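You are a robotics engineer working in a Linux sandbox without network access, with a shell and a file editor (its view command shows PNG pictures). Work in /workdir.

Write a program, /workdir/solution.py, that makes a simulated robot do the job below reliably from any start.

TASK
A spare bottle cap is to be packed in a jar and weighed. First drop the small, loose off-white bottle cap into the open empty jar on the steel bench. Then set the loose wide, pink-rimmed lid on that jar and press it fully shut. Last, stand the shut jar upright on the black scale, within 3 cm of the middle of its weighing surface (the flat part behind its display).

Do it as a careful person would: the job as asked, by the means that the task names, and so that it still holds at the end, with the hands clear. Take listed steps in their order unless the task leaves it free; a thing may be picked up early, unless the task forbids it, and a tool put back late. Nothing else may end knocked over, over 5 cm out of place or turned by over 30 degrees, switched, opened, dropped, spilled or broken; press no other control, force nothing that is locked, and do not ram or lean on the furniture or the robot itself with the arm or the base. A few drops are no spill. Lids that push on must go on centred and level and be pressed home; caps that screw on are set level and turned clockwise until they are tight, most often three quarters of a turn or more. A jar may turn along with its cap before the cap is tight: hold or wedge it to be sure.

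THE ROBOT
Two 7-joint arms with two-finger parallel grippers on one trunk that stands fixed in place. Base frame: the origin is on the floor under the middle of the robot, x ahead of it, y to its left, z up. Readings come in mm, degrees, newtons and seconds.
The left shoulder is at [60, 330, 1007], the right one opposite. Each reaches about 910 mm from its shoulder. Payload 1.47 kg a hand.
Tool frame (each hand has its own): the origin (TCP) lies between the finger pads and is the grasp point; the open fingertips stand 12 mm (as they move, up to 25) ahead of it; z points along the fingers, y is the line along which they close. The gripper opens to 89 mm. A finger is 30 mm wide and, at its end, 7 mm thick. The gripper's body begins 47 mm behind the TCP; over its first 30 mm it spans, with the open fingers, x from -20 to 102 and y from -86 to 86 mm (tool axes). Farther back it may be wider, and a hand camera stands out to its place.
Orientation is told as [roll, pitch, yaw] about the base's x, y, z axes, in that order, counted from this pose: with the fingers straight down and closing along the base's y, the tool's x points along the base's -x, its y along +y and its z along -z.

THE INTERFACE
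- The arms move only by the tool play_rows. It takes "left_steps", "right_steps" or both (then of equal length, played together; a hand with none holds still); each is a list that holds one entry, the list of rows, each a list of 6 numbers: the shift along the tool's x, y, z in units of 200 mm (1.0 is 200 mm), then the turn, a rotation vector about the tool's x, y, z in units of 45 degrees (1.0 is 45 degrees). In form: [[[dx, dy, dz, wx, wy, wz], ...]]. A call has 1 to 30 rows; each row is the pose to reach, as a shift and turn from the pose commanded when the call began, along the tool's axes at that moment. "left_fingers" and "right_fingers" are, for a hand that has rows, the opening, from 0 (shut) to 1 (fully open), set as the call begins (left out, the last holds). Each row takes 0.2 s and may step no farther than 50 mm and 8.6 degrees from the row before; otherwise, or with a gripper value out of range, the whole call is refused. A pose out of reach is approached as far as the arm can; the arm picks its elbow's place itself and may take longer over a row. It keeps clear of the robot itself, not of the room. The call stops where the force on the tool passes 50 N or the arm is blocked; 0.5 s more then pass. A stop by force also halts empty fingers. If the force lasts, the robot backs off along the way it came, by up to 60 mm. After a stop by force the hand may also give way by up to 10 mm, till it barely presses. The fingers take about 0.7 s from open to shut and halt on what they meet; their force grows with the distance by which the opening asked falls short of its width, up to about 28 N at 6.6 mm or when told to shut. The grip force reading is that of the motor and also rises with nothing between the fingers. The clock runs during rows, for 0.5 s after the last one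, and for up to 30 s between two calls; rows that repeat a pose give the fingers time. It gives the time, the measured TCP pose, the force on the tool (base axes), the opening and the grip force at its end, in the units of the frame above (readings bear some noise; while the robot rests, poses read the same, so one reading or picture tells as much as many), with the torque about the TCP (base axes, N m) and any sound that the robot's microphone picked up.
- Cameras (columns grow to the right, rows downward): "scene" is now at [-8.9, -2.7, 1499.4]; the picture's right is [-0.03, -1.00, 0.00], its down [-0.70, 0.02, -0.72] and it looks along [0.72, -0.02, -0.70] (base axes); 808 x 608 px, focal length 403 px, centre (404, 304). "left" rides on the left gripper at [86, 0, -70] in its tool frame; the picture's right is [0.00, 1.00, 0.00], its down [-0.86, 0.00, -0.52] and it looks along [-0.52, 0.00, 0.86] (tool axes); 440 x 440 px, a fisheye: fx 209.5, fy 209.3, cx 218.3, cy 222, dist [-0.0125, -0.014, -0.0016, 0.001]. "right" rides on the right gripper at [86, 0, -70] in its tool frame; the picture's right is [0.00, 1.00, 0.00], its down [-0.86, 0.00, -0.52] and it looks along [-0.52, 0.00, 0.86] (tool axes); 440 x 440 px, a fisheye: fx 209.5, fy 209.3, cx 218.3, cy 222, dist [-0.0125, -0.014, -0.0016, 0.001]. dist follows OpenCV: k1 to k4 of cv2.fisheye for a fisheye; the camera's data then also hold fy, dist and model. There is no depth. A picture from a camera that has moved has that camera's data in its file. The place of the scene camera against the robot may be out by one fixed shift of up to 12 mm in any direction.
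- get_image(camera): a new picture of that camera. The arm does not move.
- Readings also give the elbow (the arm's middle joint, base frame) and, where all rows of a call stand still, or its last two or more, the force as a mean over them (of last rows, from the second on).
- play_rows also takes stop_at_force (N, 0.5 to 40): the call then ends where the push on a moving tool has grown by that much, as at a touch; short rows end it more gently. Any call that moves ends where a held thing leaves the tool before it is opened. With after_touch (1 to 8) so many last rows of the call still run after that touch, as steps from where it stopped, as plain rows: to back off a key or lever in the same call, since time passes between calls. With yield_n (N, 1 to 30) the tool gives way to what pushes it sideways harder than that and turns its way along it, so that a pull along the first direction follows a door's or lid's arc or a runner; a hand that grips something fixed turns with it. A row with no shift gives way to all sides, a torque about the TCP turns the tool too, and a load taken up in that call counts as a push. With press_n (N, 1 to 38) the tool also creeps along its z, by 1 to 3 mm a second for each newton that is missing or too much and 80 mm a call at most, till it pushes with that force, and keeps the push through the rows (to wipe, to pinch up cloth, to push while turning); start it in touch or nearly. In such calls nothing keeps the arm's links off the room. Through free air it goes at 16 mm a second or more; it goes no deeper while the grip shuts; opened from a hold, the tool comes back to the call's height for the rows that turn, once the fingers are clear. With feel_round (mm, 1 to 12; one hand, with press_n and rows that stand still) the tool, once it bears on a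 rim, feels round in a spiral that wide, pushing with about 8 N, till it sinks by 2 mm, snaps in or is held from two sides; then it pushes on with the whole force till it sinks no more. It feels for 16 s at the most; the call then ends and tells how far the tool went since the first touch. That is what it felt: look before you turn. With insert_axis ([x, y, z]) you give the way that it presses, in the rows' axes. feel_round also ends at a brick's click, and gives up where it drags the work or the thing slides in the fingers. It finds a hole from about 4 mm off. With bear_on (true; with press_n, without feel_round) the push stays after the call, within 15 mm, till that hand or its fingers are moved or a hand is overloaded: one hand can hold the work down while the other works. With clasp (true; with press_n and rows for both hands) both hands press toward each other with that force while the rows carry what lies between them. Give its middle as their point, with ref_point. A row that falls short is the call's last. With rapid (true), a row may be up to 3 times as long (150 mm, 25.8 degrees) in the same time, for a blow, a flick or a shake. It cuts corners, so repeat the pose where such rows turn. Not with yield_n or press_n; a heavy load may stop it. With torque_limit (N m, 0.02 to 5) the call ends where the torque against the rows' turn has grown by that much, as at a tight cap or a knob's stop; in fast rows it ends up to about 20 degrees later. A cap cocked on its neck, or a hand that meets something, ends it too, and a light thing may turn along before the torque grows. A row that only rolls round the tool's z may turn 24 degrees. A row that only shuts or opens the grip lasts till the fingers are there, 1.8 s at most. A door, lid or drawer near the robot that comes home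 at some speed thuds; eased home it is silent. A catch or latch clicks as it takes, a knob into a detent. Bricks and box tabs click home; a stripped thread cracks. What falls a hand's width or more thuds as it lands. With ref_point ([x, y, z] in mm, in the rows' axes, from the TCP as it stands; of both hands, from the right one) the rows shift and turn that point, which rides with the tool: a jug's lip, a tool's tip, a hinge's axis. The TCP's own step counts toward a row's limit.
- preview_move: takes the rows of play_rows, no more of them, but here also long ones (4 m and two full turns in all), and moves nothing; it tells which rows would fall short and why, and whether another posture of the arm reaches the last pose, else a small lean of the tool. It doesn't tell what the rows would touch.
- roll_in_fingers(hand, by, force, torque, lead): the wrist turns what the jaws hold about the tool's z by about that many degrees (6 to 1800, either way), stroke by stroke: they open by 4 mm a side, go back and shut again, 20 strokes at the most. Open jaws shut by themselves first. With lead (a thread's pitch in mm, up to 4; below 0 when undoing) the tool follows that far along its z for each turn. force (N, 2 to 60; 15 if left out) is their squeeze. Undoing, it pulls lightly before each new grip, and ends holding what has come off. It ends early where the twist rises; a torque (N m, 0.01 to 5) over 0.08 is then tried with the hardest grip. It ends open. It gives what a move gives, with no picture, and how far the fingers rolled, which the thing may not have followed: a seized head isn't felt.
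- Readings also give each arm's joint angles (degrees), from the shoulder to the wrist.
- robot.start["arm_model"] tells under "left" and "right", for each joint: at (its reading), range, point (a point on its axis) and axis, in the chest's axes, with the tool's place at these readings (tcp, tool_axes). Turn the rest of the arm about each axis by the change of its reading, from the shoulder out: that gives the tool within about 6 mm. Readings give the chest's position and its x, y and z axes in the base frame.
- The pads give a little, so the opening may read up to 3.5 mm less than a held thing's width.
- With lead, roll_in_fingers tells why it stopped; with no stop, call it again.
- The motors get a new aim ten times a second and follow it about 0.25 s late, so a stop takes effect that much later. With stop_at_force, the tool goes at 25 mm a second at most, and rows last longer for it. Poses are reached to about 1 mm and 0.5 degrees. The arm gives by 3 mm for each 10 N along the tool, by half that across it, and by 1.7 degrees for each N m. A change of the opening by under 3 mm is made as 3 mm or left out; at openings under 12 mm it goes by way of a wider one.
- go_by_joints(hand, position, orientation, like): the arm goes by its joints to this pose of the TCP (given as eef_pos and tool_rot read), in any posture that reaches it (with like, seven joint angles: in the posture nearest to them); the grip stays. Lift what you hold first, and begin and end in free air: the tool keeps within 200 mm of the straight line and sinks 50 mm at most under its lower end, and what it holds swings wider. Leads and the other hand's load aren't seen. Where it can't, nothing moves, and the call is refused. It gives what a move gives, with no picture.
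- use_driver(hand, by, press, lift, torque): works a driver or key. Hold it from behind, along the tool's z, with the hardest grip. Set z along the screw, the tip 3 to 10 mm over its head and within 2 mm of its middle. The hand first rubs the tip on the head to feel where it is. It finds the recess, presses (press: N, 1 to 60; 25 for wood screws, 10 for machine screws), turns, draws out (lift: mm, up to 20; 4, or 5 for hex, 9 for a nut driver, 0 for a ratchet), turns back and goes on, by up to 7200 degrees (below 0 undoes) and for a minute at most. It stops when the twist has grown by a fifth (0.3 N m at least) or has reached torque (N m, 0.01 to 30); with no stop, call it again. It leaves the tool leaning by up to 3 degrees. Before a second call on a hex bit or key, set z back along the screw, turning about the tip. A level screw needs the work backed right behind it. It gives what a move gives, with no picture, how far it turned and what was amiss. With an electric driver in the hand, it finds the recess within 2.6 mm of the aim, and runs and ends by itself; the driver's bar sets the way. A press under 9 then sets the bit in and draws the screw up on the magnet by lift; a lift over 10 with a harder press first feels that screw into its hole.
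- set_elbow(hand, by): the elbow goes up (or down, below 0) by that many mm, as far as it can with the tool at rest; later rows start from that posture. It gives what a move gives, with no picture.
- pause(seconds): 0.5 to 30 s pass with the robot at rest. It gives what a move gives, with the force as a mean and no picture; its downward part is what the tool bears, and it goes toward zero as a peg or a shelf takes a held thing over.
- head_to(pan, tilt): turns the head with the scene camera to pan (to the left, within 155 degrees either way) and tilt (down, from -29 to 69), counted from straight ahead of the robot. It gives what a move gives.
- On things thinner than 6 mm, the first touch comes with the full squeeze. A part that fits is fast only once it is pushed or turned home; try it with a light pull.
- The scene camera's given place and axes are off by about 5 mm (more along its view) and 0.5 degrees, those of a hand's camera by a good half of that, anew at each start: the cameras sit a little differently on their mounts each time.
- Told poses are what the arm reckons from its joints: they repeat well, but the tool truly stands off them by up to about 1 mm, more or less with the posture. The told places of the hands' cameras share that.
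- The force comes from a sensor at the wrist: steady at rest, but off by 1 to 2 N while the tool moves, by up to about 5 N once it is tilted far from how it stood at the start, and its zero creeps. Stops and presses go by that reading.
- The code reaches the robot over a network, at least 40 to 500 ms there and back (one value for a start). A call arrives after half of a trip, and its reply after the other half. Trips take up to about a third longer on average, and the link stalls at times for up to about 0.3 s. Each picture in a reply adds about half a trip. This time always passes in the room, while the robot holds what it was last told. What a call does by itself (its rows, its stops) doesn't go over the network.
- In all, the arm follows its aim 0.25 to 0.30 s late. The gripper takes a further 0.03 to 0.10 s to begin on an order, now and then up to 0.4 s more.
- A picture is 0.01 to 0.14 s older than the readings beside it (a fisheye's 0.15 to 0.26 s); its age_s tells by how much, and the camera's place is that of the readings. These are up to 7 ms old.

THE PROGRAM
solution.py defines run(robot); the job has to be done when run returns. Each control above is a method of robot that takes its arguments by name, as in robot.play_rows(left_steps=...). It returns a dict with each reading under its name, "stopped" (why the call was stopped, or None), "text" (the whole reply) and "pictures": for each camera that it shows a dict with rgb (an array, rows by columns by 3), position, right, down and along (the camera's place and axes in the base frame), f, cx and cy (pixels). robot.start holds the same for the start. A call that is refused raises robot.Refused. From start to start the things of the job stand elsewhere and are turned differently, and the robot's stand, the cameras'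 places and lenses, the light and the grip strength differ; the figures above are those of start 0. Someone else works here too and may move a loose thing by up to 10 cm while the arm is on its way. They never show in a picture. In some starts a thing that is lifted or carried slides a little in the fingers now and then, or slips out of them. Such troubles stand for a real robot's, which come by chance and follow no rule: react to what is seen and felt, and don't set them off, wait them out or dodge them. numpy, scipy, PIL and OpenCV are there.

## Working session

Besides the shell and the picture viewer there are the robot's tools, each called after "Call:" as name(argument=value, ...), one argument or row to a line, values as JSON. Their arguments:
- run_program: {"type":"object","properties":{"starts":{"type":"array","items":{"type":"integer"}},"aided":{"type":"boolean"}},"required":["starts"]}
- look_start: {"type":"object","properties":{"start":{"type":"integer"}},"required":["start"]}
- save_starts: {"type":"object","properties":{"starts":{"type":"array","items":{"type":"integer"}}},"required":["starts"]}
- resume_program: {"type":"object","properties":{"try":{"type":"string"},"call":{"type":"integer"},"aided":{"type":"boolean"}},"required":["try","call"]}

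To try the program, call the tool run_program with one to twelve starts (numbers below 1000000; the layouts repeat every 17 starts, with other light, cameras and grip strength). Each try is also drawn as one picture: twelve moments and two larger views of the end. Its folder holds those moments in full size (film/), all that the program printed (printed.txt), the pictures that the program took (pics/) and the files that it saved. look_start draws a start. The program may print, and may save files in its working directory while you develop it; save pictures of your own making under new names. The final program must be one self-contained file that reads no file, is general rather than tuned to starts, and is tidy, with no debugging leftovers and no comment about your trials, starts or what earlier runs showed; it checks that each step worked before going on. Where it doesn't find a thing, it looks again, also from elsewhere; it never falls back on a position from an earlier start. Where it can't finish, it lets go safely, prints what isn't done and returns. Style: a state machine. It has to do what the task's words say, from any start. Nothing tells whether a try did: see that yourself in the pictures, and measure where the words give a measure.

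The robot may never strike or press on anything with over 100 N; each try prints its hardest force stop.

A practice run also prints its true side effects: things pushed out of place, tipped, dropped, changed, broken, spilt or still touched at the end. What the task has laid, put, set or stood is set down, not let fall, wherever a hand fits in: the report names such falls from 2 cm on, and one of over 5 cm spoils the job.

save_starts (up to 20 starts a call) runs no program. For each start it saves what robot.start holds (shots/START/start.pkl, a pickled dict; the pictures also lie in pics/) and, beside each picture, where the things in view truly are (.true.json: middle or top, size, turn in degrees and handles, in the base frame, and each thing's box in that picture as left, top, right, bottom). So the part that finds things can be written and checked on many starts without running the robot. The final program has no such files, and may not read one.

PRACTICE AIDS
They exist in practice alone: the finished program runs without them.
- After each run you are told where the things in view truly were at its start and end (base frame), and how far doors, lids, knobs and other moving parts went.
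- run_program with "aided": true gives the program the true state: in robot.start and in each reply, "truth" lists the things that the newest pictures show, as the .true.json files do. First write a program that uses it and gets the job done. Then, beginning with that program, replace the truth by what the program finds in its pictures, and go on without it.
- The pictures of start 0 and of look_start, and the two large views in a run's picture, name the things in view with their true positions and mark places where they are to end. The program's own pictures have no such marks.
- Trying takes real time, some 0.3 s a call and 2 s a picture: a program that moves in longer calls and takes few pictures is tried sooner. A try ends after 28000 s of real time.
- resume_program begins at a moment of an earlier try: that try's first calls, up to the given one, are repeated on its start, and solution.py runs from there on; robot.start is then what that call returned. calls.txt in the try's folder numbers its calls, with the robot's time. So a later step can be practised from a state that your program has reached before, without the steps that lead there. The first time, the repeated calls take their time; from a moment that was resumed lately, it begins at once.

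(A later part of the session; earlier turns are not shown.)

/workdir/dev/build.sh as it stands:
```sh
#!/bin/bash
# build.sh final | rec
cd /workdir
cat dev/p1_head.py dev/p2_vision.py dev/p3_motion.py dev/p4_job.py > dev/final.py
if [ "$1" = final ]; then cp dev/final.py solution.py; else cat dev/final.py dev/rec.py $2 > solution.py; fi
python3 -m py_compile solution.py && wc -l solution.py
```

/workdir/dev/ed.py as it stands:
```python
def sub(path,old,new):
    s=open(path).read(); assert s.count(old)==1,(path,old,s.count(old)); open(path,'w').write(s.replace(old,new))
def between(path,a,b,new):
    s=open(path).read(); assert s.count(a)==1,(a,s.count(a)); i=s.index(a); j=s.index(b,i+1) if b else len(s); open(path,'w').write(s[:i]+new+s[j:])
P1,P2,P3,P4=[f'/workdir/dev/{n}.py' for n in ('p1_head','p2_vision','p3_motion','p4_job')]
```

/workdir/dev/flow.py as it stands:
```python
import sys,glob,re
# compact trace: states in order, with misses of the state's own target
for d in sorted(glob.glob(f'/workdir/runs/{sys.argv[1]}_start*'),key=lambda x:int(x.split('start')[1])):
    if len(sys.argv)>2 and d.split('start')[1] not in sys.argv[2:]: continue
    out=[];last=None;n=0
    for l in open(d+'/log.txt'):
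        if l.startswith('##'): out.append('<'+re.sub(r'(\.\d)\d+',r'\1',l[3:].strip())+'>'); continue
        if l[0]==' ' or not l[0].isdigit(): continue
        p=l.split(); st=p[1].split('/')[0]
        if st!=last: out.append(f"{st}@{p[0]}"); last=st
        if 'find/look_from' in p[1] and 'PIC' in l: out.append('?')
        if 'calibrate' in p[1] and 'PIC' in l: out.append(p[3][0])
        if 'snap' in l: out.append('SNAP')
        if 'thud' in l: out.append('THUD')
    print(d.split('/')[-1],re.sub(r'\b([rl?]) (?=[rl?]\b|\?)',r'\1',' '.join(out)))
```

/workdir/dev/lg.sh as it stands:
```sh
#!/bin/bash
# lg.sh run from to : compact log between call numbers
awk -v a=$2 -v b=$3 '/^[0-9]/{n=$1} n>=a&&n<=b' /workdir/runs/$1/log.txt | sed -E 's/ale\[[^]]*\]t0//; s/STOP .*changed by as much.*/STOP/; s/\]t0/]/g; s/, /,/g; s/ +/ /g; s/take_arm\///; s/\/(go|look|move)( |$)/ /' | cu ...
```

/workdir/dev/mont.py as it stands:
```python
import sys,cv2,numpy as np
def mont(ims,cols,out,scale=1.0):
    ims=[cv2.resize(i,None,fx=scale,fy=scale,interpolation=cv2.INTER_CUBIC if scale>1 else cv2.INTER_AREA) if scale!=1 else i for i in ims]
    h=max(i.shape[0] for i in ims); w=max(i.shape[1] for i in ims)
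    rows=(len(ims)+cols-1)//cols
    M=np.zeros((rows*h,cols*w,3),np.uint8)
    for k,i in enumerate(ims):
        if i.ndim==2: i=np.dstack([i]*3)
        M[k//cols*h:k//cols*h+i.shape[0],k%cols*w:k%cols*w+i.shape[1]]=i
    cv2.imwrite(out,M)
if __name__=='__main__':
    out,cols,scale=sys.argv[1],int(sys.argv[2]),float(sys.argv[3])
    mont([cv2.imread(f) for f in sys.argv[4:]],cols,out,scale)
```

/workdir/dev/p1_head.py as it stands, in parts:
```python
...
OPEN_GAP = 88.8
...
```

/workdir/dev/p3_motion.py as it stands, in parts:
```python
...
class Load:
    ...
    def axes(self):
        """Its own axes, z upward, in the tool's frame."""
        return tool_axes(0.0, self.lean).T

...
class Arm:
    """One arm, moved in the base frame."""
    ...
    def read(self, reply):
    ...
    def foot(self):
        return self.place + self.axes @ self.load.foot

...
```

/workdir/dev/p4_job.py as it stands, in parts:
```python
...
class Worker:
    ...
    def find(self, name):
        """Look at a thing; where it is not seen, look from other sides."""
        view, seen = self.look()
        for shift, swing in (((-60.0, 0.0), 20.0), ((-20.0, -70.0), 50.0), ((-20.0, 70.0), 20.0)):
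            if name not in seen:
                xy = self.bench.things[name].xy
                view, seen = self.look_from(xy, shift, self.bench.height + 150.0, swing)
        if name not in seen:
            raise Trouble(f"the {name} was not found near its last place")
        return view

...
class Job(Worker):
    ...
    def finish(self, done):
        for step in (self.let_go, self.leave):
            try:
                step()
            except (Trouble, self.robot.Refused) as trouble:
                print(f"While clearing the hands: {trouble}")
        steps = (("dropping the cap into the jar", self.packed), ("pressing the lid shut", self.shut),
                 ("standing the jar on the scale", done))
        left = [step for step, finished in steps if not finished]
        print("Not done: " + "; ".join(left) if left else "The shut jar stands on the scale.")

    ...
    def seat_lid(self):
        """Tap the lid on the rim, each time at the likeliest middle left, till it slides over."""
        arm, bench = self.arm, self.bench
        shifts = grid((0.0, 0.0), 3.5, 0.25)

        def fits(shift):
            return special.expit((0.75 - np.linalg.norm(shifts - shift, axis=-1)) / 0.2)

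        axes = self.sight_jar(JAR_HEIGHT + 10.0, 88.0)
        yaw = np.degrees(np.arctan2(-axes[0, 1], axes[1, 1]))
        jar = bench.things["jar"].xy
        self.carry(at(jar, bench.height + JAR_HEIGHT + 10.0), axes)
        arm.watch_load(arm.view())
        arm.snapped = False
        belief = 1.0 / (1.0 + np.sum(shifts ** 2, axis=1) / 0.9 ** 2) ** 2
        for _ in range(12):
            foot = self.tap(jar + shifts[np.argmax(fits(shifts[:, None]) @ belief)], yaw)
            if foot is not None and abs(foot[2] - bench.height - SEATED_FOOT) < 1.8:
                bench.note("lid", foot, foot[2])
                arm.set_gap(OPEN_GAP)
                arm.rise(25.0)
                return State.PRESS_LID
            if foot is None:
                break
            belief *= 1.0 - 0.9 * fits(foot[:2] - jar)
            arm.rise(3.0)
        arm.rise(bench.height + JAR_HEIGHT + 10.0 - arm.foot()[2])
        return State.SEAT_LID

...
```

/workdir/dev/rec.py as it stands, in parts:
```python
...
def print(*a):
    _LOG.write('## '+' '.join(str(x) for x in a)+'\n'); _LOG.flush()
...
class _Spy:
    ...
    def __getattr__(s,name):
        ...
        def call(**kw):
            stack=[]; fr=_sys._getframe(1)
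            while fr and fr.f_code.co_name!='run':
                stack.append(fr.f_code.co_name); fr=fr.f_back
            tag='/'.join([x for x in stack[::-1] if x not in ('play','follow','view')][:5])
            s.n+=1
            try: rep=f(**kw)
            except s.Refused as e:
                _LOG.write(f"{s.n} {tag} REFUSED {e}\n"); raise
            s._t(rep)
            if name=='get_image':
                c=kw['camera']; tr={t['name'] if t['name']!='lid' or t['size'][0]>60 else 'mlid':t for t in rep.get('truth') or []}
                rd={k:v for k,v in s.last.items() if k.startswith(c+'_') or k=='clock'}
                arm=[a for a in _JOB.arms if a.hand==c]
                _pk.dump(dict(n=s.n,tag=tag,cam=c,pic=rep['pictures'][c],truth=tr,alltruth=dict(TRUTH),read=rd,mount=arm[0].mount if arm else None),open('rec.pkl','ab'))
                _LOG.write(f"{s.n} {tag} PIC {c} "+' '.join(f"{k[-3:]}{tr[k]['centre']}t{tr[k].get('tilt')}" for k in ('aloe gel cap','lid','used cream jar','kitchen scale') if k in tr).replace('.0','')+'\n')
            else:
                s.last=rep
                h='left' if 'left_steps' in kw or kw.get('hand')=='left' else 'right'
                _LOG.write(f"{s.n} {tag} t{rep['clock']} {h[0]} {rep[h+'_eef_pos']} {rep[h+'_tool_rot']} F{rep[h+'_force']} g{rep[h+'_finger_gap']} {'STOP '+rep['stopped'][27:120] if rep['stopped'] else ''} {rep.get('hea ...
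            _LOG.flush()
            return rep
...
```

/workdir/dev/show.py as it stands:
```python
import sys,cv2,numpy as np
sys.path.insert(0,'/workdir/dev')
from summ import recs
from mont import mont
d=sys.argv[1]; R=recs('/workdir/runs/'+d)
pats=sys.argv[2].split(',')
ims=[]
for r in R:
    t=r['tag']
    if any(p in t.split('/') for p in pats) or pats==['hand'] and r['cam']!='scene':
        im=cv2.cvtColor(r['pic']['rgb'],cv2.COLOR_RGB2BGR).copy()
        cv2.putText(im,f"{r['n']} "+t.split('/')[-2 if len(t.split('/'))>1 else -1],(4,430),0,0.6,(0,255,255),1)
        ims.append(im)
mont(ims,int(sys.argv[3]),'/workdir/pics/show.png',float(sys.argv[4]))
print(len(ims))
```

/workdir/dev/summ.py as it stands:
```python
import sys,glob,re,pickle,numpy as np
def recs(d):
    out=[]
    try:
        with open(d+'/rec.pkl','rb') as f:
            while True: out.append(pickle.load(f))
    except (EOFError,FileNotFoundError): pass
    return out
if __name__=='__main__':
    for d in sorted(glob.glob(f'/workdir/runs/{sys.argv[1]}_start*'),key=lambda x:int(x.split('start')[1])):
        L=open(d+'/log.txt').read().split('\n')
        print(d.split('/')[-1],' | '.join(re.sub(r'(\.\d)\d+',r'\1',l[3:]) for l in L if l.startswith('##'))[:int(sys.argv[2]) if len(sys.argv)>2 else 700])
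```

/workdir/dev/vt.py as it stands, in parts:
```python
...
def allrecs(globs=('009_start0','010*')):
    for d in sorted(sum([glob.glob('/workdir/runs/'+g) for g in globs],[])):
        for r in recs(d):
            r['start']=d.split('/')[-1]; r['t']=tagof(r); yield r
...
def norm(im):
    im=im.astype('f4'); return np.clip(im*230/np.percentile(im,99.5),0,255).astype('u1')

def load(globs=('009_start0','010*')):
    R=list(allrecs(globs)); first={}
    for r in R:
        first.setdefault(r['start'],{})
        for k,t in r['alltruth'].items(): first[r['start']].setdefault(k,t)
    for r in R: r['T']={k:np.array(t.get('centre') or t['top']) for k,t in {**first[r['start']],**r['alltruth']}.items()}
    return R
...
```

```bash
cd /workdir; grep -h "torque" runs/002_start0/printed.txt runs/003_start0/printed.txt | head -8 | cut -c1-260; python3 - <<'E'
exec(open('/workdir/dev/ed.py').read())
sub('/workdir/dev/rec.py',"""F{rep[h+'_force']} g""","""F{rep[h+'_force']} {'T'+str(rep[h+'_ft_torque']) if 'tap' in tag else ''} g""")
E
python3 - <<'E'
import sys; sys.path.insert(0,'/workdir/dev')
from summ import recs
for r in recs('/workdir/runs/016_start122'):
    if 'tap' in r['tag']: print(r['n'],r['read']['right_force'],r['read']['right_ft_torque'])
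E
```

```text
left_ft_torque: [0.02, 0.0, -0.01]
right_ft_torque: [0.0, 0.05, 0.0]
dict_keys(['stopped', 'text', 'clock', 'left_eef_pos', 'left_tool_rot', 'left_force', 'left_ft_torque', 'left_finger_gap', 'left_gripper_force', 'left_joint angles', 'left_elbow', 'right_eef_pos', 'right_tool_rot', 'right_force', 'right_ft_torque', 'right_fing
left_ft_torque: [0.07, 0.02, 0.0]
right_ft_torque: [-0.01, 0.04, 0.0]
left_ft_torque: [0.07, 0.0, 0.0]
right_ft_torque: [-0.04, 0.06, 0.0]
64 [-0.3, 0.1, 0.7] [-0.04, -0.08, -0.01]
70 [0.1, -0.1, 0.6] [0.0, -0.01, 0.01]
74 [0.0, -0.1, 0.6] [0.0, -0.02, 0.01]
80 [-0.2, -0.2, 0.4] [-0.02, -0.06, 0.0]
86 [-0.2, -0.1, 0.5] [-0.02, -0.04, 0.01]
90 [-0.4, 0.2, 0.3] [-0.05, -0.09, 0.01]
94 [-0.6, 0.0, 0.3] [-0.03, -0.07, 0.01]
98 [-0.5, 0.2, 0.7] [-0.05, -0.06, 0.01]
103 [-0.7, -0.1, 1.1] [-0.08, -0.1, -0.01]
108 [-0.7, 0.0, 0.5] [-0.03, -0.06, 0.01]
112 [-0.3, 0.1, 0.8] [-0.07, -0.08, 0.0]
118 [-0.3, 0.2, 0.2] [-0.06, -0.07, 0.01]
129 [-0.4, 0.1, 0.6] [-0.03, -0.09, 0.01]
133 [-0.3, 0.0, 0.5] [0.01, -0.08, 0.01]
139 [-0.4, 0.0, 0.5] [-0.03, -0.09, 0.01]
145 [-0.3, 0.1, 0.7] [-0.07, -0.06, 0.0]
151 [-0.4, 0.0, 0.5] [-0.04, -0.08, 0.0]
```

```bash
cd /workdir; dev/lg.sh 016_start121 25 37 170; python3 dev/show.py 016_start121 recover 1 1; cp pics/show.png /tmp/a.png;  python3 dev/show.py 015_start111 recover 1 1; python3 -c "
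import cv2,numpy as np
cv2.imwrite('/workdir/pics/show.png',np.hstack([cv2.imread('/tmp/a.png'),cv2.imread('/workdir/pics/show.png')]))"
```

```text
25 fetch_cap/lift/grip/set_gap t39.0 r [570.2,-284.8,917.3] [0.0,-12.2,-80.6] F[-0.1,0.3,0.3] g28.8 
26 fetch_cap/lift/rise t40.1 r [570.5,-285.1,930.8] [-0.1,-12.2,-80.6] F[-0.3,0.1,-0.1] g28.8 
27 fetch_cap/lift PIC right 
 saw lid[ 581.2 -190.2]h-1.5t0.4 missed ['jar'] l0.91
28 drop_cap/sight_jar/carry t42.8 r [671.9,-180.8,930.8] [-0.1,-12.2,-27.8] F[-0.2,-0.1,0.1] g0.0 STOP d): the held thing left the tool; the commanded pose is now the mea
## DROP_CAP: the cap slipped out of the fingers
29 recover/let_go/rise t44.5 r [672.4,-180.8,990.1] [-0.1,-12.1,-27.9] F[-0.3,0.4,0.4] g0.0 
30 recover/let_go/set_gap t46.1 r [672.2,-180.5,990.0] [-0.1,-12.1,-27.9] F[0.0,0.3,0.2] g88.8 
31 recover PIC right 
 saw cap[ 670.7 -219.8] lid[ 581.5 -190.2]h-1.2t0.3 missed ['jar'] l0.89 j0.31 c0.11 c0.82
32 survey/overviews/leave t49.7 r [419.4,-179.9,1140.3] [-0.1,0.0,-7.4] F[-0.1,-0.2,0.0] g88.8 
33 survey/overviews/leave/park t52.2 r [329.7,-400.3,1200.0] [0.2,-0.1,-40.0] F[-0.3,0.0,0.0] g88.8 
34 survey/overviews/leave/park t53.1 r [330.0,-399.9,1199.9] [0.2,0.0,-40.0] F[-0.1,0.2,0.0] g88.8 
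35 survey/overviews t54.3 r [330.1,-399.9,1199.9] [0.2,0.0,-39.9] F[0.0,0.2,-0.1] g88.8 
36 survey/overviews PIC scene 
 saw cap[ 669.2 -220.3] jar[619. -31.1] lid[ 582. -189.2]h-1.2~ scale[649. 117.] missed [] l0.86 j0.68 c0.85
37 fetch_cap/enter t56.8 r [420.4,-219.8,1138.8] [-0.1,0.0,-12.8] F[0.0,-0.2,-0.5] g88.8 
1
1
```

View /workdir/pics/show.png

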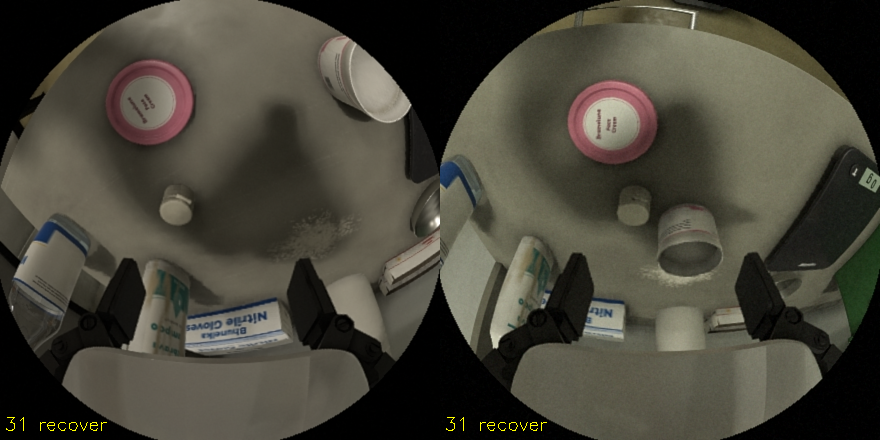

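```bash
cd /workdir; cat > /tmp/e.py <<'E'
exec(open('/workdir/dev/ed.py').read())
sub(P4,"special.expit((0.75 - np.linalg.norm(shifts - shift, axis=-1)) / 0.2)","special.expit((0.65 - np.linalg.norm(shifts - shift, axis=-1)) / 0.35)")
sub(P4,"belief *= 1.0 - 0.9 * fits(foot[:2] - jar)","belief *= 1.0 - fits(foot[:2] - jar)")
sub(P4,"        for _ in range(12):\n            foot = self.tap","        for _ in range(10):\n            foot = self.tap")
E
python3 /tmp/e.py
cat > dev/fault.py <<'E'
# ---- practice only: let go of loads at random points of their carries
_RNG=np.random.default_rng(); _FAULT={}
_WHICH=globals().get('_WHICH',{'cap':(0,330),'lid':(0,260),'shut jar':(0,220)})
_play0=Arm.play
def _play(self,poses,gap=None,**o):
    if self.load and self.load.name in _WHICH and not o and gap is None:
        name=self.load.name
        left=_FAULT.setdefault(name,_RNG.uniform(*_WHICH[name]))
        prev=self.aim
        if left>=0:
            for i,(p,a) in enumerate(poses):
                left-=np.linalg.norm(p-prev); prev=p
                if left<0:
                    _FAULT[name]=-1
                    if i: _play0(self,poses[:i])
                    load,self.load=self.load,None
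                    print('INJECT',name,(self.place+self.axes@load.foot).round())
                    _play0(self,poses[i:i+3],min(self.gap+16,OPEN_GAP))
                    _play0(self,[(self.aim,self.aim_axes)],0.0)
                    self.load=load
                    return _play0(self,[(self.aim,self.aim_axes)])
            _FAULT[name]=left
    return _play0(self,poses,gap,**o)
Arm.play=_play
E
dev/build.sh rec dev/fault.py
```

```text
1478 solution.py
```

Call:
run_program(
  starts=[130,131,132,133,134,135,136,137],
  aided=true,
)

```text
start 130: the program ran to its end; ended at 199 s after 118 calls; force stops 0; side effects: none; picture: runs/017_start130/film.png
truly, at the start (base frame, mm): aloe gel cap middle [570.0, -287.0, 889.0], turned 180.0 degrees; used cream jar middle [590.0, -94.0, 905.0], turned -97.0 degrees; kitchen scale pan top [666.0, 113.0, 898.0], turned -90.0 degrees; kitchen scale tare button middle [562.0, 58.0, 899.0], slid to -0.0 (shut 0.0, open 2.0); lid middle [638.0, -397.0, 1081.0], turned -85.0 degrees; aloe gel flip lid middle [570.0, -287.0, 902.0], turned to -0.0 degrees (shut 0.0, open 150.0); lid middle [580.0, -187.0, 885.0], turned 180.0 degrees; kitchen scale middle [648.0, 113.0, 889.0], turned -90.0 degrees; mouthwash bottle middle [638.0, -397.0, 986.0], turned -85.0 degrees
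truly, at the end (base frame, mm): used cream jar middle [666.0, 109.0, 923.0], turned -75.0 degrees; kitchen scale pan top [666.0, 113.0, 898.0], turned -90.0 degrees; lid middle [638.0, -397.0, 1081.0], turned -85.0 degrees; mouthwash bottle middle [638.0, -397.0, 986.0], turned -85.0 degrees; stacking box middle [678.0, 483.0, 970.0], turned -90.0 degrees
truly, parts that move: kitchen scale tare button slides from 0 (shut) to 2 (open) mm: -0 at the start, -0 to -0 on the way, -0 at the end; aloe gel flip lid turns from 0 (shut) to 150 (open) degrees: -0 at the start, -0 to -0 on the way, -0 at the end; shampoo bottle flip lid turns from 0 (shut) to 150 (open) degrees: -0 at the start, -0 to -0 on the way, -0 at the end; right bench drawer slides from 0 (shut) to 360 (open) mm: 0 at the start, 0 to 0 on the way, 0 at the end; middle bench drawer slides from 0 (shut) to 360 (open) mm: 0 at the start, 0 to 0 on the way, 0 at the end

start 131: the program ran to its end; ended at 223 s after 176 calls; force stops 0; side effects: none; picture: runs/017_start131/film.png
truly, at the start (base frame, mm): aloe gel cap middle [520.0, -210.0, 889.0], turned 180.0 degrees; used cream jar middle [560.0, 12.0, 905.0], turned 157.0 degrees; kitchen scale pan top [616.0, 190.0, 898.0], turned -90.0 degrees; lid middle [588.0, -320.0, 1081.0], turned -85.0 degrees; kitchen scale tare button middle [512.0, 135.0, 899.0], slid to -0.0 (shut 0.0, open 2.0); aloe gel flip lid middle [520.0, -210.0, 902.0], turned to -0.0 degrees (shut 0.0, open 150.0); mouthwash bottle middle [588.0, -320.0, 986.0], turned -85.0 degrees; lid middle [530.0, -110.0, 885.0], turned 180.0 degrees; kitchen scale middle [598.0, 190.0, 889.0], turned -90.0 degrees; shampoo bottle flip lid middle [720.0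, -230.0, 1080.0], turned to -0.0 degrees (shut 0.0, open 150.0)
truly, at the end (base frame, mm): used cream jar middle [618.0, 190.0, 923.0], turned 168.0 degrees; kitchen scale pan top [616.0, 190.0, 898.0], turned -90.0 degrees; lid middle [588.0, -320.0, 1081.0], turned -85.0 degrees; mouthwash bottle middle [588.0, -320.0, 986.0], turned -85.0 degrees; stacking box middle [628.0, 560.0, 970.0], turned -90.0 degrees; lid middle [618.0, 190.0, 946.0], turned -93.0 degrees; kitchen scale tare button middle [512.0, 135.0, 899.0], slid to -0.0 (shut 0.0, open 2.0); shampoo bottle flip lid middle [720.0, -230.0, 1080.0], turned to -0.0 degrees (shut 0.0, open 150.0)
truly, parts that move: kitchen scale tare button slides from 0 (shut) to 2 (open) mm: -0 at the start, -0 to -0 on the way, -0 at the end; aloe gel flip lid turns from 0 (shut) to 150 (open) degrees: -0 at the start, -0 to -0 on the way, -0 at the end; shampoo bottle flip lid turns from 0 (shut) to 150 (open) degrees: -0 at the start, -0 to -0 on the way, -0 at the end; right bench drawer slides from 0 (shut) to 360 (open) mm: 0 at the start, 0 to 0 on the way, 0 at the end; middle bench drawer slides from 0 (shut) to 360 (open) mm: 0 at the start, 0 to 0 on the way, 0 at the end; left bench drawer slides from 0 (shut) to 360 (open) mm: 0 at the start, 0 to 0 on the way, 0 at the end

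start 132: the program ran to its end; ended at 443 s after 338 calls; force stops 0; side effects: used cream jar tipped; picture: runs/017_start132/film.png
truly, at the start (base frame, mm): aloe gel cap middle [571.0, -160.0, 889.0], turned 180.0 degrees; used cream jar middle [613.0, 69.0, 905.0], turned 69.0 degrees; kitchen scale pan top [667.0, 240.0, 898.0], turned -90.0 degrees; lid middle [639.0, -270.0, 1081.0], turned -85.0 degrees; aloe gel flip lid middle [571.0, -160.0, 902.0], turned to -0.0 degrees (shut 0.0, open 150.0); lid middle [581.0, -60.0, 885.0], turned 180.0 degrees; mouthwash bottle middle [639.0, -270.0, 986.0], turned -85.0 degrees; kitchen scale tare button middle [563.0, 185.0, 899.0], slid to -0.0 (shut 0.0, open 2.0); shampoo bottle flip lid middle [771.0, -180.0, 1080.0], turned to -0.0 degrees (shut 0.0, open 150.0); shampoo bottle middle [771.0, -180.0, 977.0], turned -180.0 degrees
truly, at the end (base frame, mm): used cream jar middle [629.0, 108.0, 913.0], turned 32.0 degrees; kitchen scale pan top [667.0, 240.0, 898.0], turned -90.0 degrees; lid middle [639.0, -270.0, 1081.0], turned -85.0 degrees; mouthwash bottle middle [639.0, -270.0, 986.0], turned -85.0 degrees; kitchen scale tare button middle [563.0, 185.0, 899.0], slid to -0.0 (shut 0.0, open 2.0)
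truly, parts that move: aloe gel flip lid turns from 0 (shut) to 150 (open) degrees: -0 at the start, -0 to -0 on the way, -0 at the end; kitchen scale tare button slides from 0 (shut) to 2 (open) mm: -0 at the start, -0 to -0 on the way, -0 at the end; shampoo bottle flip lid turns from 0 (shut) to 150 (open) degrees: -0 at the start, -0 to -0 on the way, -0 at the end; right bench drawer slides from 0 (shut) to 360 (open) mm: 0 at the start, 0 to 0 on the way, 0 at the end; middle bench drawer slides from 0 (shut) to 360 (open) mm: 0 at the start, 0 to 0 on the way, 0 at the end

start 133: the program ran to its end; ended at 440 s after 288 calls; force stops 0; side effects: none; picture: runs/017_start133/film.png
truly, at the start (base frame, mm): aloe gel cap middle [570.0, -238.0, 889.0], turned 180.0 degrees; used cream jar middle [628.0, -9.0, 905.0], turned -48.0 degrees; kitchen scale pan top [666.0, 162.0, 898.0], turned -90.0 degrees; kitchen scale tare button middle [562.0, 107.0, 899.0], slid to -0.0 (shut 0.0, open 2.0); lid middle [638.0, -348.0, 1081.0], turned -85.0 degrees; aloe gel flip lid middle [570.0, -238.0, 902.0], turned to -0.0 degrees (shut 0.0, open 150.0); kitchen scale middle [648.0, 162.0, 889.0], turned -90.0 degrees; lid middle [580.0, -138.0, 885.0], turned 180.0 degrees; mouthwash bottle middle [638.0, -348.0, 986.0], turned -85.0 degrees
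truly, at the end (base frame, mm): used cream jar middle [622.0, 18.0, 905.0], turned -49.0 degrees; kitchen scale pan top [666.0, 162.0, 898.0], turned -90.0 degrees; lid middle [638.0, -348.0, 1081.0], turned -85.0 degrees; mouthwash bottle middle [638.0, -348.0, 986.0], turned -85.0 degrees; stacking box middle [678.0, 532.0, 970.0], turned -90.0 degrees
truly, parts that move: kitchen scale tare button slides from 0 (shut) to 2 (open) mm: -0 at the start, -0 to -0 on the way, -0 at the end; aloe gel flip lid turns from 0 (shut) to 150 (open) degrees: -0 at the start, -0 to -0 on the way, -0 at the end; shampoo bottle flip lid turns from 0 (shut) to 150 (open) degrees: -0 at the start, -0 to -0 on the way, -0 at the end; right bench drawer slides from 0 (shut) to 360 (open) mm: 0 at the start, 0 to 0 on the way, 0 at the end; middle bench drawer slides from 0 (shut) to 360 (open) mm: 0 at the start, 0 to 0 on the way, 0 at the end

start 134: the program ran to its end; ended at 175 s after 94 calls; force stops 0; side effects: none; picture: runs/017_start134/film.png
truly, at the start (base frame, mm): aloe gel cap middle [570.0, -177.0, 889.0], turned 180.0 degrees; used cream jar middle [591.0, 64.0, 905.0], turned 82.0 degrees; kitchen scale pan top [666.0, 223.0, 898.0], turned -90.0 degrees; aloe gel flip lid middle [570.0, -177.0, 902.0], turned to -0.0 degrees (shut 0.0, open 150.0); lid middle [638.0, -287.0, 1081.0], turned -85.0 degrees; lid middle [580.0, -77.0, 885.0], turned 180.0 degrees; mouthwash bottle middle [638.0, -287.0, 986.0], turned -85.0 degrees; kitchen scale tare button middle [562.0, 168.0, 899.0], slid to -0.0 (shut 0.0, open 2.0); shampoo bottle middle [770.0, -197.0, 977.0], turned -180.0 degrees
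truly, at the end (base frame, mm): aloe gel cap middle [638.0, -24.0, 889.0], turned -105.0 degrees; used cream jar middle [678.0, 16.0, 905.0], turned 79.0 degrees; kitchen scale pan top [666.0, 223.0, 898.0], turned -90.0 degrees; lid middle [638.0, -287.0, 1081.0], turned -85.0 degrees; mouthwash bottle middle [638.0, -287.0, 986.0], turned -85.0 degrees; kitchen scale tare button middle [562.0, 168.0, 899.0], slid to -0.0 (shut 0.0, open 2.0)
truly, parts that move: aloe gel flip lid turns from 0 (shut) to 150 (open) degrees: -0 at the start, -0 to -0 on the way, -0 at the end; kitchen scale tare button slides from 0 (shut) to 2 (open) mm: -0 at the start, -0 to -0 on the way, -0 at the end; shampoo bottle flip lid turns from 0 (shut) to 150 (open) degrees: -0 at the start, -0 to -0 on the way, -0 at the end; right bench drawer slides from 0 (shut) to 360 (open) mm: 0 at the start, 0 to 0 on the way, 0 at the end; middle bench drawer slides from 0 (shut) to 360 (open) mm: 0 at the start, 0 to 0 on the way, 0 at the end

start 135: the program ran to its end; ended at 297 s after 161 calls; force stops 0; side effects: none; picture: runs/017_start135/film.png
truly, at the start (base frame, mm): aloe gel cap middle [570.0, -300.0, 889.0], turned 180.0 degrees; used cream jar middle [633.0, -87.0, 905.0], turned 43.0 degrees; kitchen scale pan top [666.0, 100.0, 898.0], turned -90.0 degrees; kitchen scale tare button middle [562.0, 45.0, 899.0], slid to -0.0 (shut 0.0, open 2.0); kitchen scale middle [648.0, 100.0, 889.0], turned -90.0 degrees; lid middle [638.0, -410.0, 1081.0], turned -85.0 degrees; lid middle [580.0, -200.0, 885.0], turned 180.0 degrees; aloe gel flip lid middle [570.0, -300.0, 902.0], turned to -0.0 degrees (shut 0.0, open 150.0)
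truly, at the end (base frame, mm): aloe gel cap middle [624.0, -130.0, 895.0], turned 13.0 degrees; used cream jar middle [633.0, -87.0, 905.0], turned 43.0 degrees; kitchen scale pan top [666.0, 100.0, 898.0], turned -90.0 degrees; lid middle [638.0, -410.0, 1081.0], turned -85.0 degrees; mouthwash bottle middle [638.0, -410.0, 986.0], turned -85.0 degrees; stacking box middle [678.0, 470.0, 970.0], turned -90.0 degrees; lid middle [580.0, -200.0, 885.0], turned 180.0 degrees
truly, parts that move: kitchen scale tare button slides from 0 (shut) to 2 (open) mm: -0 at the start, -0 to -0 on the way, -0 at the end; aloe gel flip lid turns from 0 (shut) to 150 (open) degrees: -0 at the start, -0 to -0 on the way, 0 at the end; shampoo bottle flip lid turns from 0 (shut) to 150 (open) degrees: -0 at the start, -0 to -0 on the way, -0 at the end; right bench drawer slides from 0 (shut) to 360 (open) mm: 0 at the start, 0 to 0 on the way, 0 at the end; middle bench drawer slides from 0 (shut) to 360 (open) mm: 0 at the start, 0 to 0 on the way, 0 at the end

start 136: the program ran to its end; ended at 262 s after 164 calls; force stops 0; side effects: none; picture: runs/017_start136/film.png
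truly, at the start (base frame, mm): aloe gel cap middle [570.0, -252.0, 889.0], turned 180.0 degrees; used cream jar middle [547.0, -4.0, 905.0], turned -95.0 degrees; kitchen scale pan top [666.0, 148.0, 898.0], turned -90.0 degrees; kitchen scale tare button middle [562.0, 93.0, 899.0], slid to -0.0 (shut 0.0, open 2.0); lid middle [638.0, -362.0, 1081.0], turned -85.0 degrees; kitchen scale middle [648.0, 148.0, 889.0], turned -90.0 degrees; aloe gel flip lid middle [570.0, -252.0, 902.0], turned to -0.0 degrees (shut 0.0, open 150.0); lid middle [580.0, -152.0, 885.0], turned 180.0 degrees; mouthwash bottle middle [638.0, -362.0, 986.0], turned -85.0 degrees; shampoo bottle flip lid middle [770.0, -272.0, 1080.0], turned to -0.0 degrees (shut 0.0, open 150.0)
truly, at the end (base frame, mm): used cream jar middle [668.0, 148.0, 923.0], turned -86.0 degrees; kitchen scale pan top [666.0, 148.0, 898.0], turned -90.0 degrees; lid middle [638.0, -362.0, 1081.0], turned -85.0 degrees; mouthwash bottle middle [638.0, -362.0, 986.0], turned -85.0 degrees; stacking box middle [678.0, 518.0, 970.0], turned -90.0 degrees
truly, parts that move: kitchen scale tare button slides from 0 (shut) to 2 (open) mm: -0 at the start, -0 to -0 on the way, -0 at the end; aloe gel flip lid turns from 0 (shut) to 150 (open) degrees: -0 at the start, -0 to -0 on the way, -0 at the end; shampoo bottle flip lid turns from 0 (shut) to 150 (open) degrees: -0 at the start, -0 to -0 on the way, -0 at the end; right bench drawer slides from 0 (shut) to 360 (open) mm: 0 at the start, 0 to 0 on the way, 0 at the end; middle bench drawer slides from 0 (shut) to 360 (open) mm: 0 at the start, 0 to 0 on the way, 0 at the end

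start 137: the program ran to its end; ended at 464 s after 255 calls; force stops 0; side effects: none; picture: runs/017_start137/film.png
truly, at the start (base frame, mm): aloe gel cap middle [570.0, -260.0, 889.0], turned 180.0 degrees; used cream jar middle [585.0, -23.0, 905.0], turned -134.0 degrees; kitchen scale pan top [666.0, 140.0, 898.0], turned -90.0 degrees; kitchen scale tare button middle [562.0, 85.0, 899.0], slid to -0.0 (shut 0.0, open 2.0); lid middle [638.0, -370.0, 1081.0], turned -85.0 degrees; aloe gel flip lid middle [570.0, -260.0, 902.0], turned to -0.0 degrees (shut 0.0, open 150.0); kitchen scale middle [648.0, 140.0, 889.0], turned -90.0 degrees; lid middle [580.0, -160.0, 885.0], turned 180.0 degrees; mouthwash bottle middle [638.0, -370.0, 986.0], turned -85.0 degrees
truly, at the end (base frame, mm): aloe gel cap middle [600.0, -62.0, 895.0], turned -165.0 degrees; used cream jar middle [585.0, -23.0, 905.0], turned -134.0 degrees; kitchen scale pan top [666.0, 140.0, 898.0], turned -90.0 degrees; lid middle [638.0, -370.0, 1081.0], turned -85.0 degrees; mouthwash bottle middle [638.0, -370.0, 986.0], turned -85.0 degrees; stacking box middle [678.0, 510.0, 970.0], turned -90.0 degrees
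truly, parts that move: kitchen scale tare button slides from 0 (shut) to 2 (open) mm: -0 at the start, -0 to -0 on the way, -0 at the end; aloe gel flip lid turns from 0 (shut) to 150 (open) degrees: -0 at the start, -0 to -0 on the way, 0 at the end; shampoo bottle flip lid turns from 0 (shut) to 150 (open) degrees: -0 at the start, -0 to -0 on the way, -0 at the end; right bench drawer slides from 0 (shut) to 360 (open) mm: 0 at the start, 0 to 0 on the way, 0 at the end; middle bench drawer slides from 0 (shut) to 360 (open) mm: 0 at the start, 0 to 0 on the way, 0 at the end
```

```bash
cd /workdir; python3 dev/flow.py 017 | sed -E 's/<tap [^>]*>/t/g; s/The shut jar stands on the scale./OK/; s/survey@1 fetch_cap@[56] r+ //; s/recover@[0-9]+ survey@[0-9]+/R/g; s/slipped out of the fingers/slip/g; s/was not found near its last place/nf/g; s/<[A-Z_]+: /</g' | cut -c1-900
```

```text
017_start130 drop_cap@28 check_cap@35 fetch_lid@43 seat_lid@54 t press_lid@63 SNAP fetch_jar@73 lllllll set_jar@101 <INJECT shut jar [634.  72. 917.]> check_jar@111 survey@114 <OK> <t 198.4 calls 118>
017_start131 drop_cap@28 <INJECT cap [ 609. -111.  894.]> <the cap slip> R fetch_cap@40 drop_cap@50 check_cap@57 fetch_lid@65 seat_lid@76 t t t t press_lid@99 SNAP fetch_jar@109 lllllll set_jar@137 <INJECT shut jar [590. 171. 916.]> <the shut jar slip> recover@141 <the left hand did not get where it was sent> survey@145 fetch_jar@150 set_jar@162 check_jar@169 survey@172 <OK> <t 223.1 calls 176>
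017_start132 drop_cap@28 <INJECT cap [635.  19. 944.]> <the cap slip> R fetch_cap@42 lllllll drop_cap@65 check_cap@72 fetch_lid@80 seat_lid@91 t press_lid@102 SNAP fetch_jar@112 set_jar@123 <INJECT shut jar [625. 128. 916.]> <the shut jar slip> R fetch_jar@148 ? ? ? <the lid nf> R fetch_jar@179 ? ? ? <the lid nf> R fetch_jar@210 ? ? ? <the lid nf> R fetch_jar@241 ? ? ? <the lid nf> R fetch_jar@272 ? ? ? <the lid nf> R fetch_jar@303 ? ? ? <the lid nf> R finish@334 <Not done: standing the jar on the scale> <t 442.7 calls 338>
017_start133 drop_cap@28 <INJECT cap [650. -84. 923.]> <the cap slip> R fetch_cap@40 drop_cap@50 check_cap@57 fetch_lid@65 seat_lid@76 <INJECT lid [632. -26. 945.]> <the lid slip> R fetch_lid@104 ll? l? l? l <the lid nf> R fetch_lid@134 ll? l? l? l <the lid nf> R fetch_lid@164 ll? l? l? l <the lid nf> R fetch_lid@194 ll? l? l? l <the lid nf> R fetch_lid@224 ll? l? l? l <the lid nf> R fetch_lid@254 ll? l? l? l <the lid nf> R finish@284 <Not done: pressing the lid shut; standing the jar on the scale> <t 440.1 calls 288>
017_start134 drop_cap@29 <INJECT cap [638. -24. 895.]> <the cap slip> R fetch_cap@41 <the right hand has no room to work there> R fetch_cap@50 <the right hand has no room to work there> R fetch_cap@59 <the right hand has no room to work there> R fetch_cap@68 <the right hand has no room to work there> R fetch_cap@77 <the right hand has no room to work there> R fetch_cap@86 <the right hand has no room to work there> R <Not done: dropping the cap into the jar; pressing the lid shut; standing the jar on the scale> <t 173.9 calls 94>
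017_start135 drop_cap@29 <INJECT cap [ 636. -126.  944.]> <the cap slip> R check_cap@43 <the cap was not felt in the jar> R check_cap@60 <the cap was not felt in the jar> R check_cap@77 <the cap was not felt in the jar> R check_cap@94 <the cap was not felt in the jar> R check_cap@111 <the cap was not felt in the jar> R check_cap@128 <the cap was not felt in the jar> R check_cap@145 <the cap was not felt in the jar> R <Not done: dropping the cap into the jar; pressing the lid shut; standing the jar on the scale> <t 296.5 calls 161>
017_start136 drop_cap@28 <INJECT cap [567. -94. 909.]> <the cap slip> R fetch_cap@40 drop_cap@50 check_cap@57 fetch_lid@65 seat_lid@76 <INJECT lid [ 643. -124.  929.]> <the lid slip> R fetch_lid@88 seat_lid@100 t press_lid@111 SNAP fetch_jar@123 lllll set_jar@147 <INJECT shut jar [643. 112. 916.]> check_jar@157 survey@160 <OK> <t 261.1 calls 164>
017_start137 drop_cap@28 <INJECT cap [594. -59. 945.]> <the cap slip> R check_cap@42 <the cap was not felt in the jar> R fetch_cap@59 ? ? ? ? <the cap does not stay in one place> R fetch_cap@91 ? ? ? ? ? <the cap does not stay in one place> R fetch_cap@124 ? ? ? ? <the cap does not stay in one place> R fetch_cap@156 ? ? ? ? ? ? ? <the cap does not stay in one place> R fetch_cap@193 ? ? ? ? <the cap does not stay in one place> R fetch_cap@225 ? ? ? ? <the cap does not stay in one place> R <Not done: dropping the cap into the jar; pressing the lid shut; standing the jar on the scale> <t 463.1 calls 255>
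```

```bash
cd /workdir; cat > dev/pick.py <<'E'
import sys,cv2,numpy as np
sys.path.insert(0,'/workdir/dev')
from summ import recs
from mont import mont
# pick.py cols scale run:tag[:index,...] ...
ims=[]
for spec in sys.argv[3:]:
    p=spec.split(':'); R=recs('/workdir/runs/'+p[0].replace('_','_start'))
    if p[1][0].isdigit(): R=[r for r in R if str(r['n']) in p[1].split(',')]
    else:
        R=[r for r in R if p[1] in r['tag'].split('/')]
        if len(p)>2: R=[R[int(i)] for i in p[2].split(',') if int(i)<len(R)]
    for r in R:
        im=cv2.cvtColor(r['pic']['rgb'],cv2.COLOR_RGB2BGR).copy()
        if r['cam']=='scene':
            im=cv2.resize(im[150:370,330:550],(440,440),interpolation=cv2.INTER_CUBIC)
        cv2.putText(im,f"{p[0]} {r['n']}",(4,430),0,0.7,(0,255,255),2); ims.append(im)
mont(ims,int(sys.argv[1]),'/workdir/pics/show.png',float(sys.argv[2]))
E
python3 dev/pick.py 4 0.72 017_132:recover:1,2 017_133:recover:1,2 017_134:recover:0 017_135:recover:0,1 017_137:recover:0
```

```text
(no output)
```

View /workdir/pics/show.png

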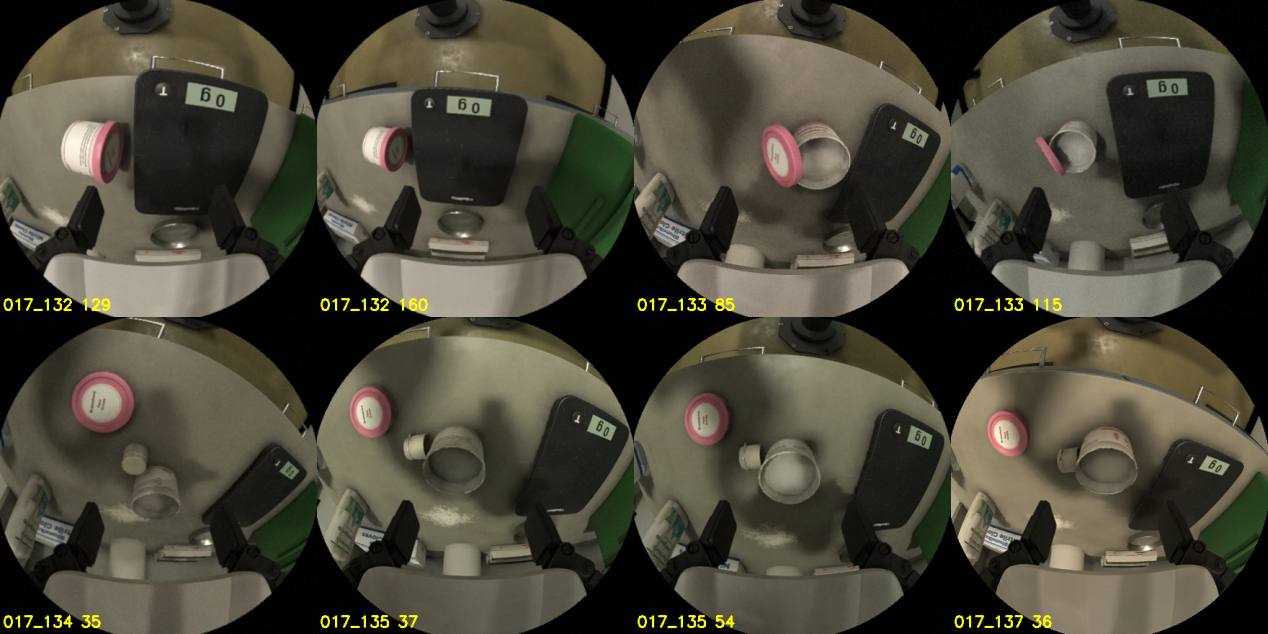

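```bash
cd /workdir; cat > /tmp/t.py <<'E'
exec(open('/workdir/dev/vt.py').read())
for s,ns,k in (('132',(129,175),'used cream jar'),('133',(85,130),'lid'),('135',(37,72),'aloe gel cap'),('137',(36,90),'aloe gel cap')):
    R=[r for r in allrecs((f'017_start{s}',)) if ns[0]<=r['n']<=ns[1] and r['cam']!='scene']
    print(s,[(r['n'],r['cam'][0],np.round(r['pic']['position']).astype(int).tolist()) for r in R])
    t=[r['truth'] for r in R if k in r['truth']]
    print({a:b for a,b in t[-1][k].items() if a!='box'})
    if s=='132': print([{a:b for a,b in x['lid'].items() if a!='box'} for x in t if 'lid' in x][-1:])
E
python3 /tmp/t.py; python3 - <<'E'
import pickle,glob
s=pickle.load(open(sorted(glob.glob('/workdir/shots/*/start.pkl'))[0],'rb'))
for h in('left','right'): print(h,[(j['at'],j['range']) for j in s['arm_model'][h]['joints']] if 'joints' in s['arm_model'][h] else s['arm_model'][h].keys())
E
```

```text
132 [(129, 'l', [549, 176, 1060]), (139, 'r', [319, -221, 1186]), (141, 'r', [323, -89, 1186]), (147, 'l', [321, 130, 1185]), (149, 'l', [474, 209, 1110]), (151, 'l', [549, 177, 1098]), (153, 'l', [490, 169, 1100]), (155, 'l', [591, 64, 1101]), (157, 'l', [522, 243, 1100]), (160, 'l', [522, 242, 1105]), (170, 'r', [319, -221, 1186]), (172, 'r', [322, -88, 1186])]
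{'name': 'used cream jar', 'centre': [629.0, 108.0, 913.0], 'size': [64.0, 64.0, 49.0], 'yaw': 32.0, 'tilt': 82, 'foot_top_z': [872.0, 953.0]}
[{'name': 'lid', 'centre': [631.0, 132.0, 916.0], 'size': [72.0, 72.0, 10.0], 'yaw': 179.0, 'tilt': 82, 'foot_top_z': [869.0, 963.0]}]
133 [(85, 'r', [543, -26, 1060]), (95, 'r', [318, -222, 1185]), (97, 'r', [322, -88, 1186]), (103, 'l', [321, 131, 1186]), (105, 'l', [518, 13, 1065]), (106, 'l', [518, 13, 1065]), (108, 'l', [484, 20, 1100]), (110, 'l', [532, -116, 1065]), (112, 'l', [536, 81, 1101]), (115, 'l', [536, 81, 1105]), (125, 'r', [319, -221, 1186]), (127, 'r', [322, -89, 1186])]
{'name': 'lid', 'centre': [631.0, -24.0, 911.0], 'size': [72.0, 72.0, 10.0], 'yaw': -175.0, 'tilt': 54, 'foot_top_z': [874.0, 948.0]}
135 [(37, 'r', [531, -78, 1041]), (45, 'r', [548, -95, 1077]), (47, 'r', [549, -95, 1026]), (54, 'r', [549, -95, 1060]), (62, 'r', [548, -94, 1076]), (64, 'r', [548, -94, 1025]), (71, 'r', [548, -94, 1060])]
{'name': 'aloe gel cap', 'centre': [624.0, -130.0, 895.0], 'size': [31.0, 30.0, 18.0], 'yaw': 13.0, 'tilt': 92, 'foot_top_z': [874.0, 916.0]}
137 [(36, 'r', [486, -44, 1041]), (44, 'r', [502, -39, 1077]), (46, 'r', [502, -40, 1026]), (53, 'r', [502, -40, 1060]), (61, 'r', [557, 4, 1061]), (63, 'r', [559, 6, 1010]), (65, 'r', [457, -83, 1100]), (67, 'r', [559, 8, 1061]), (69, 'r', [458, -81, 1101]), (71, 'r', [558, 10, 1061]), (73, 'r', [458, -80, 1101]), (75, 'r', [586, 22, 1061]), (77, 'r', [588, 16, 1010]), (79, 'r', [454, -83, 1100]), (81, 'r', [586, 21, 1062]), (85, 'r', [586, 21, 1067])]
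{'name': 'aloe gel cap', 'centre': [600.0, -62.0, 895.0], 'size': [31.0, 30.0, 18.0], 'yaw': -165.0, 'tilt': 92, 'foot_top_z': [875.0, 915.0]}
left dict_keys(['at', 'range', 'point', 'axis', 'slides', 'tcp', 'tool_axes'])
right dict_keys(['at', 'range', 'point', 'axis', 'slides', 'tcp', 'tool_axes'])
```

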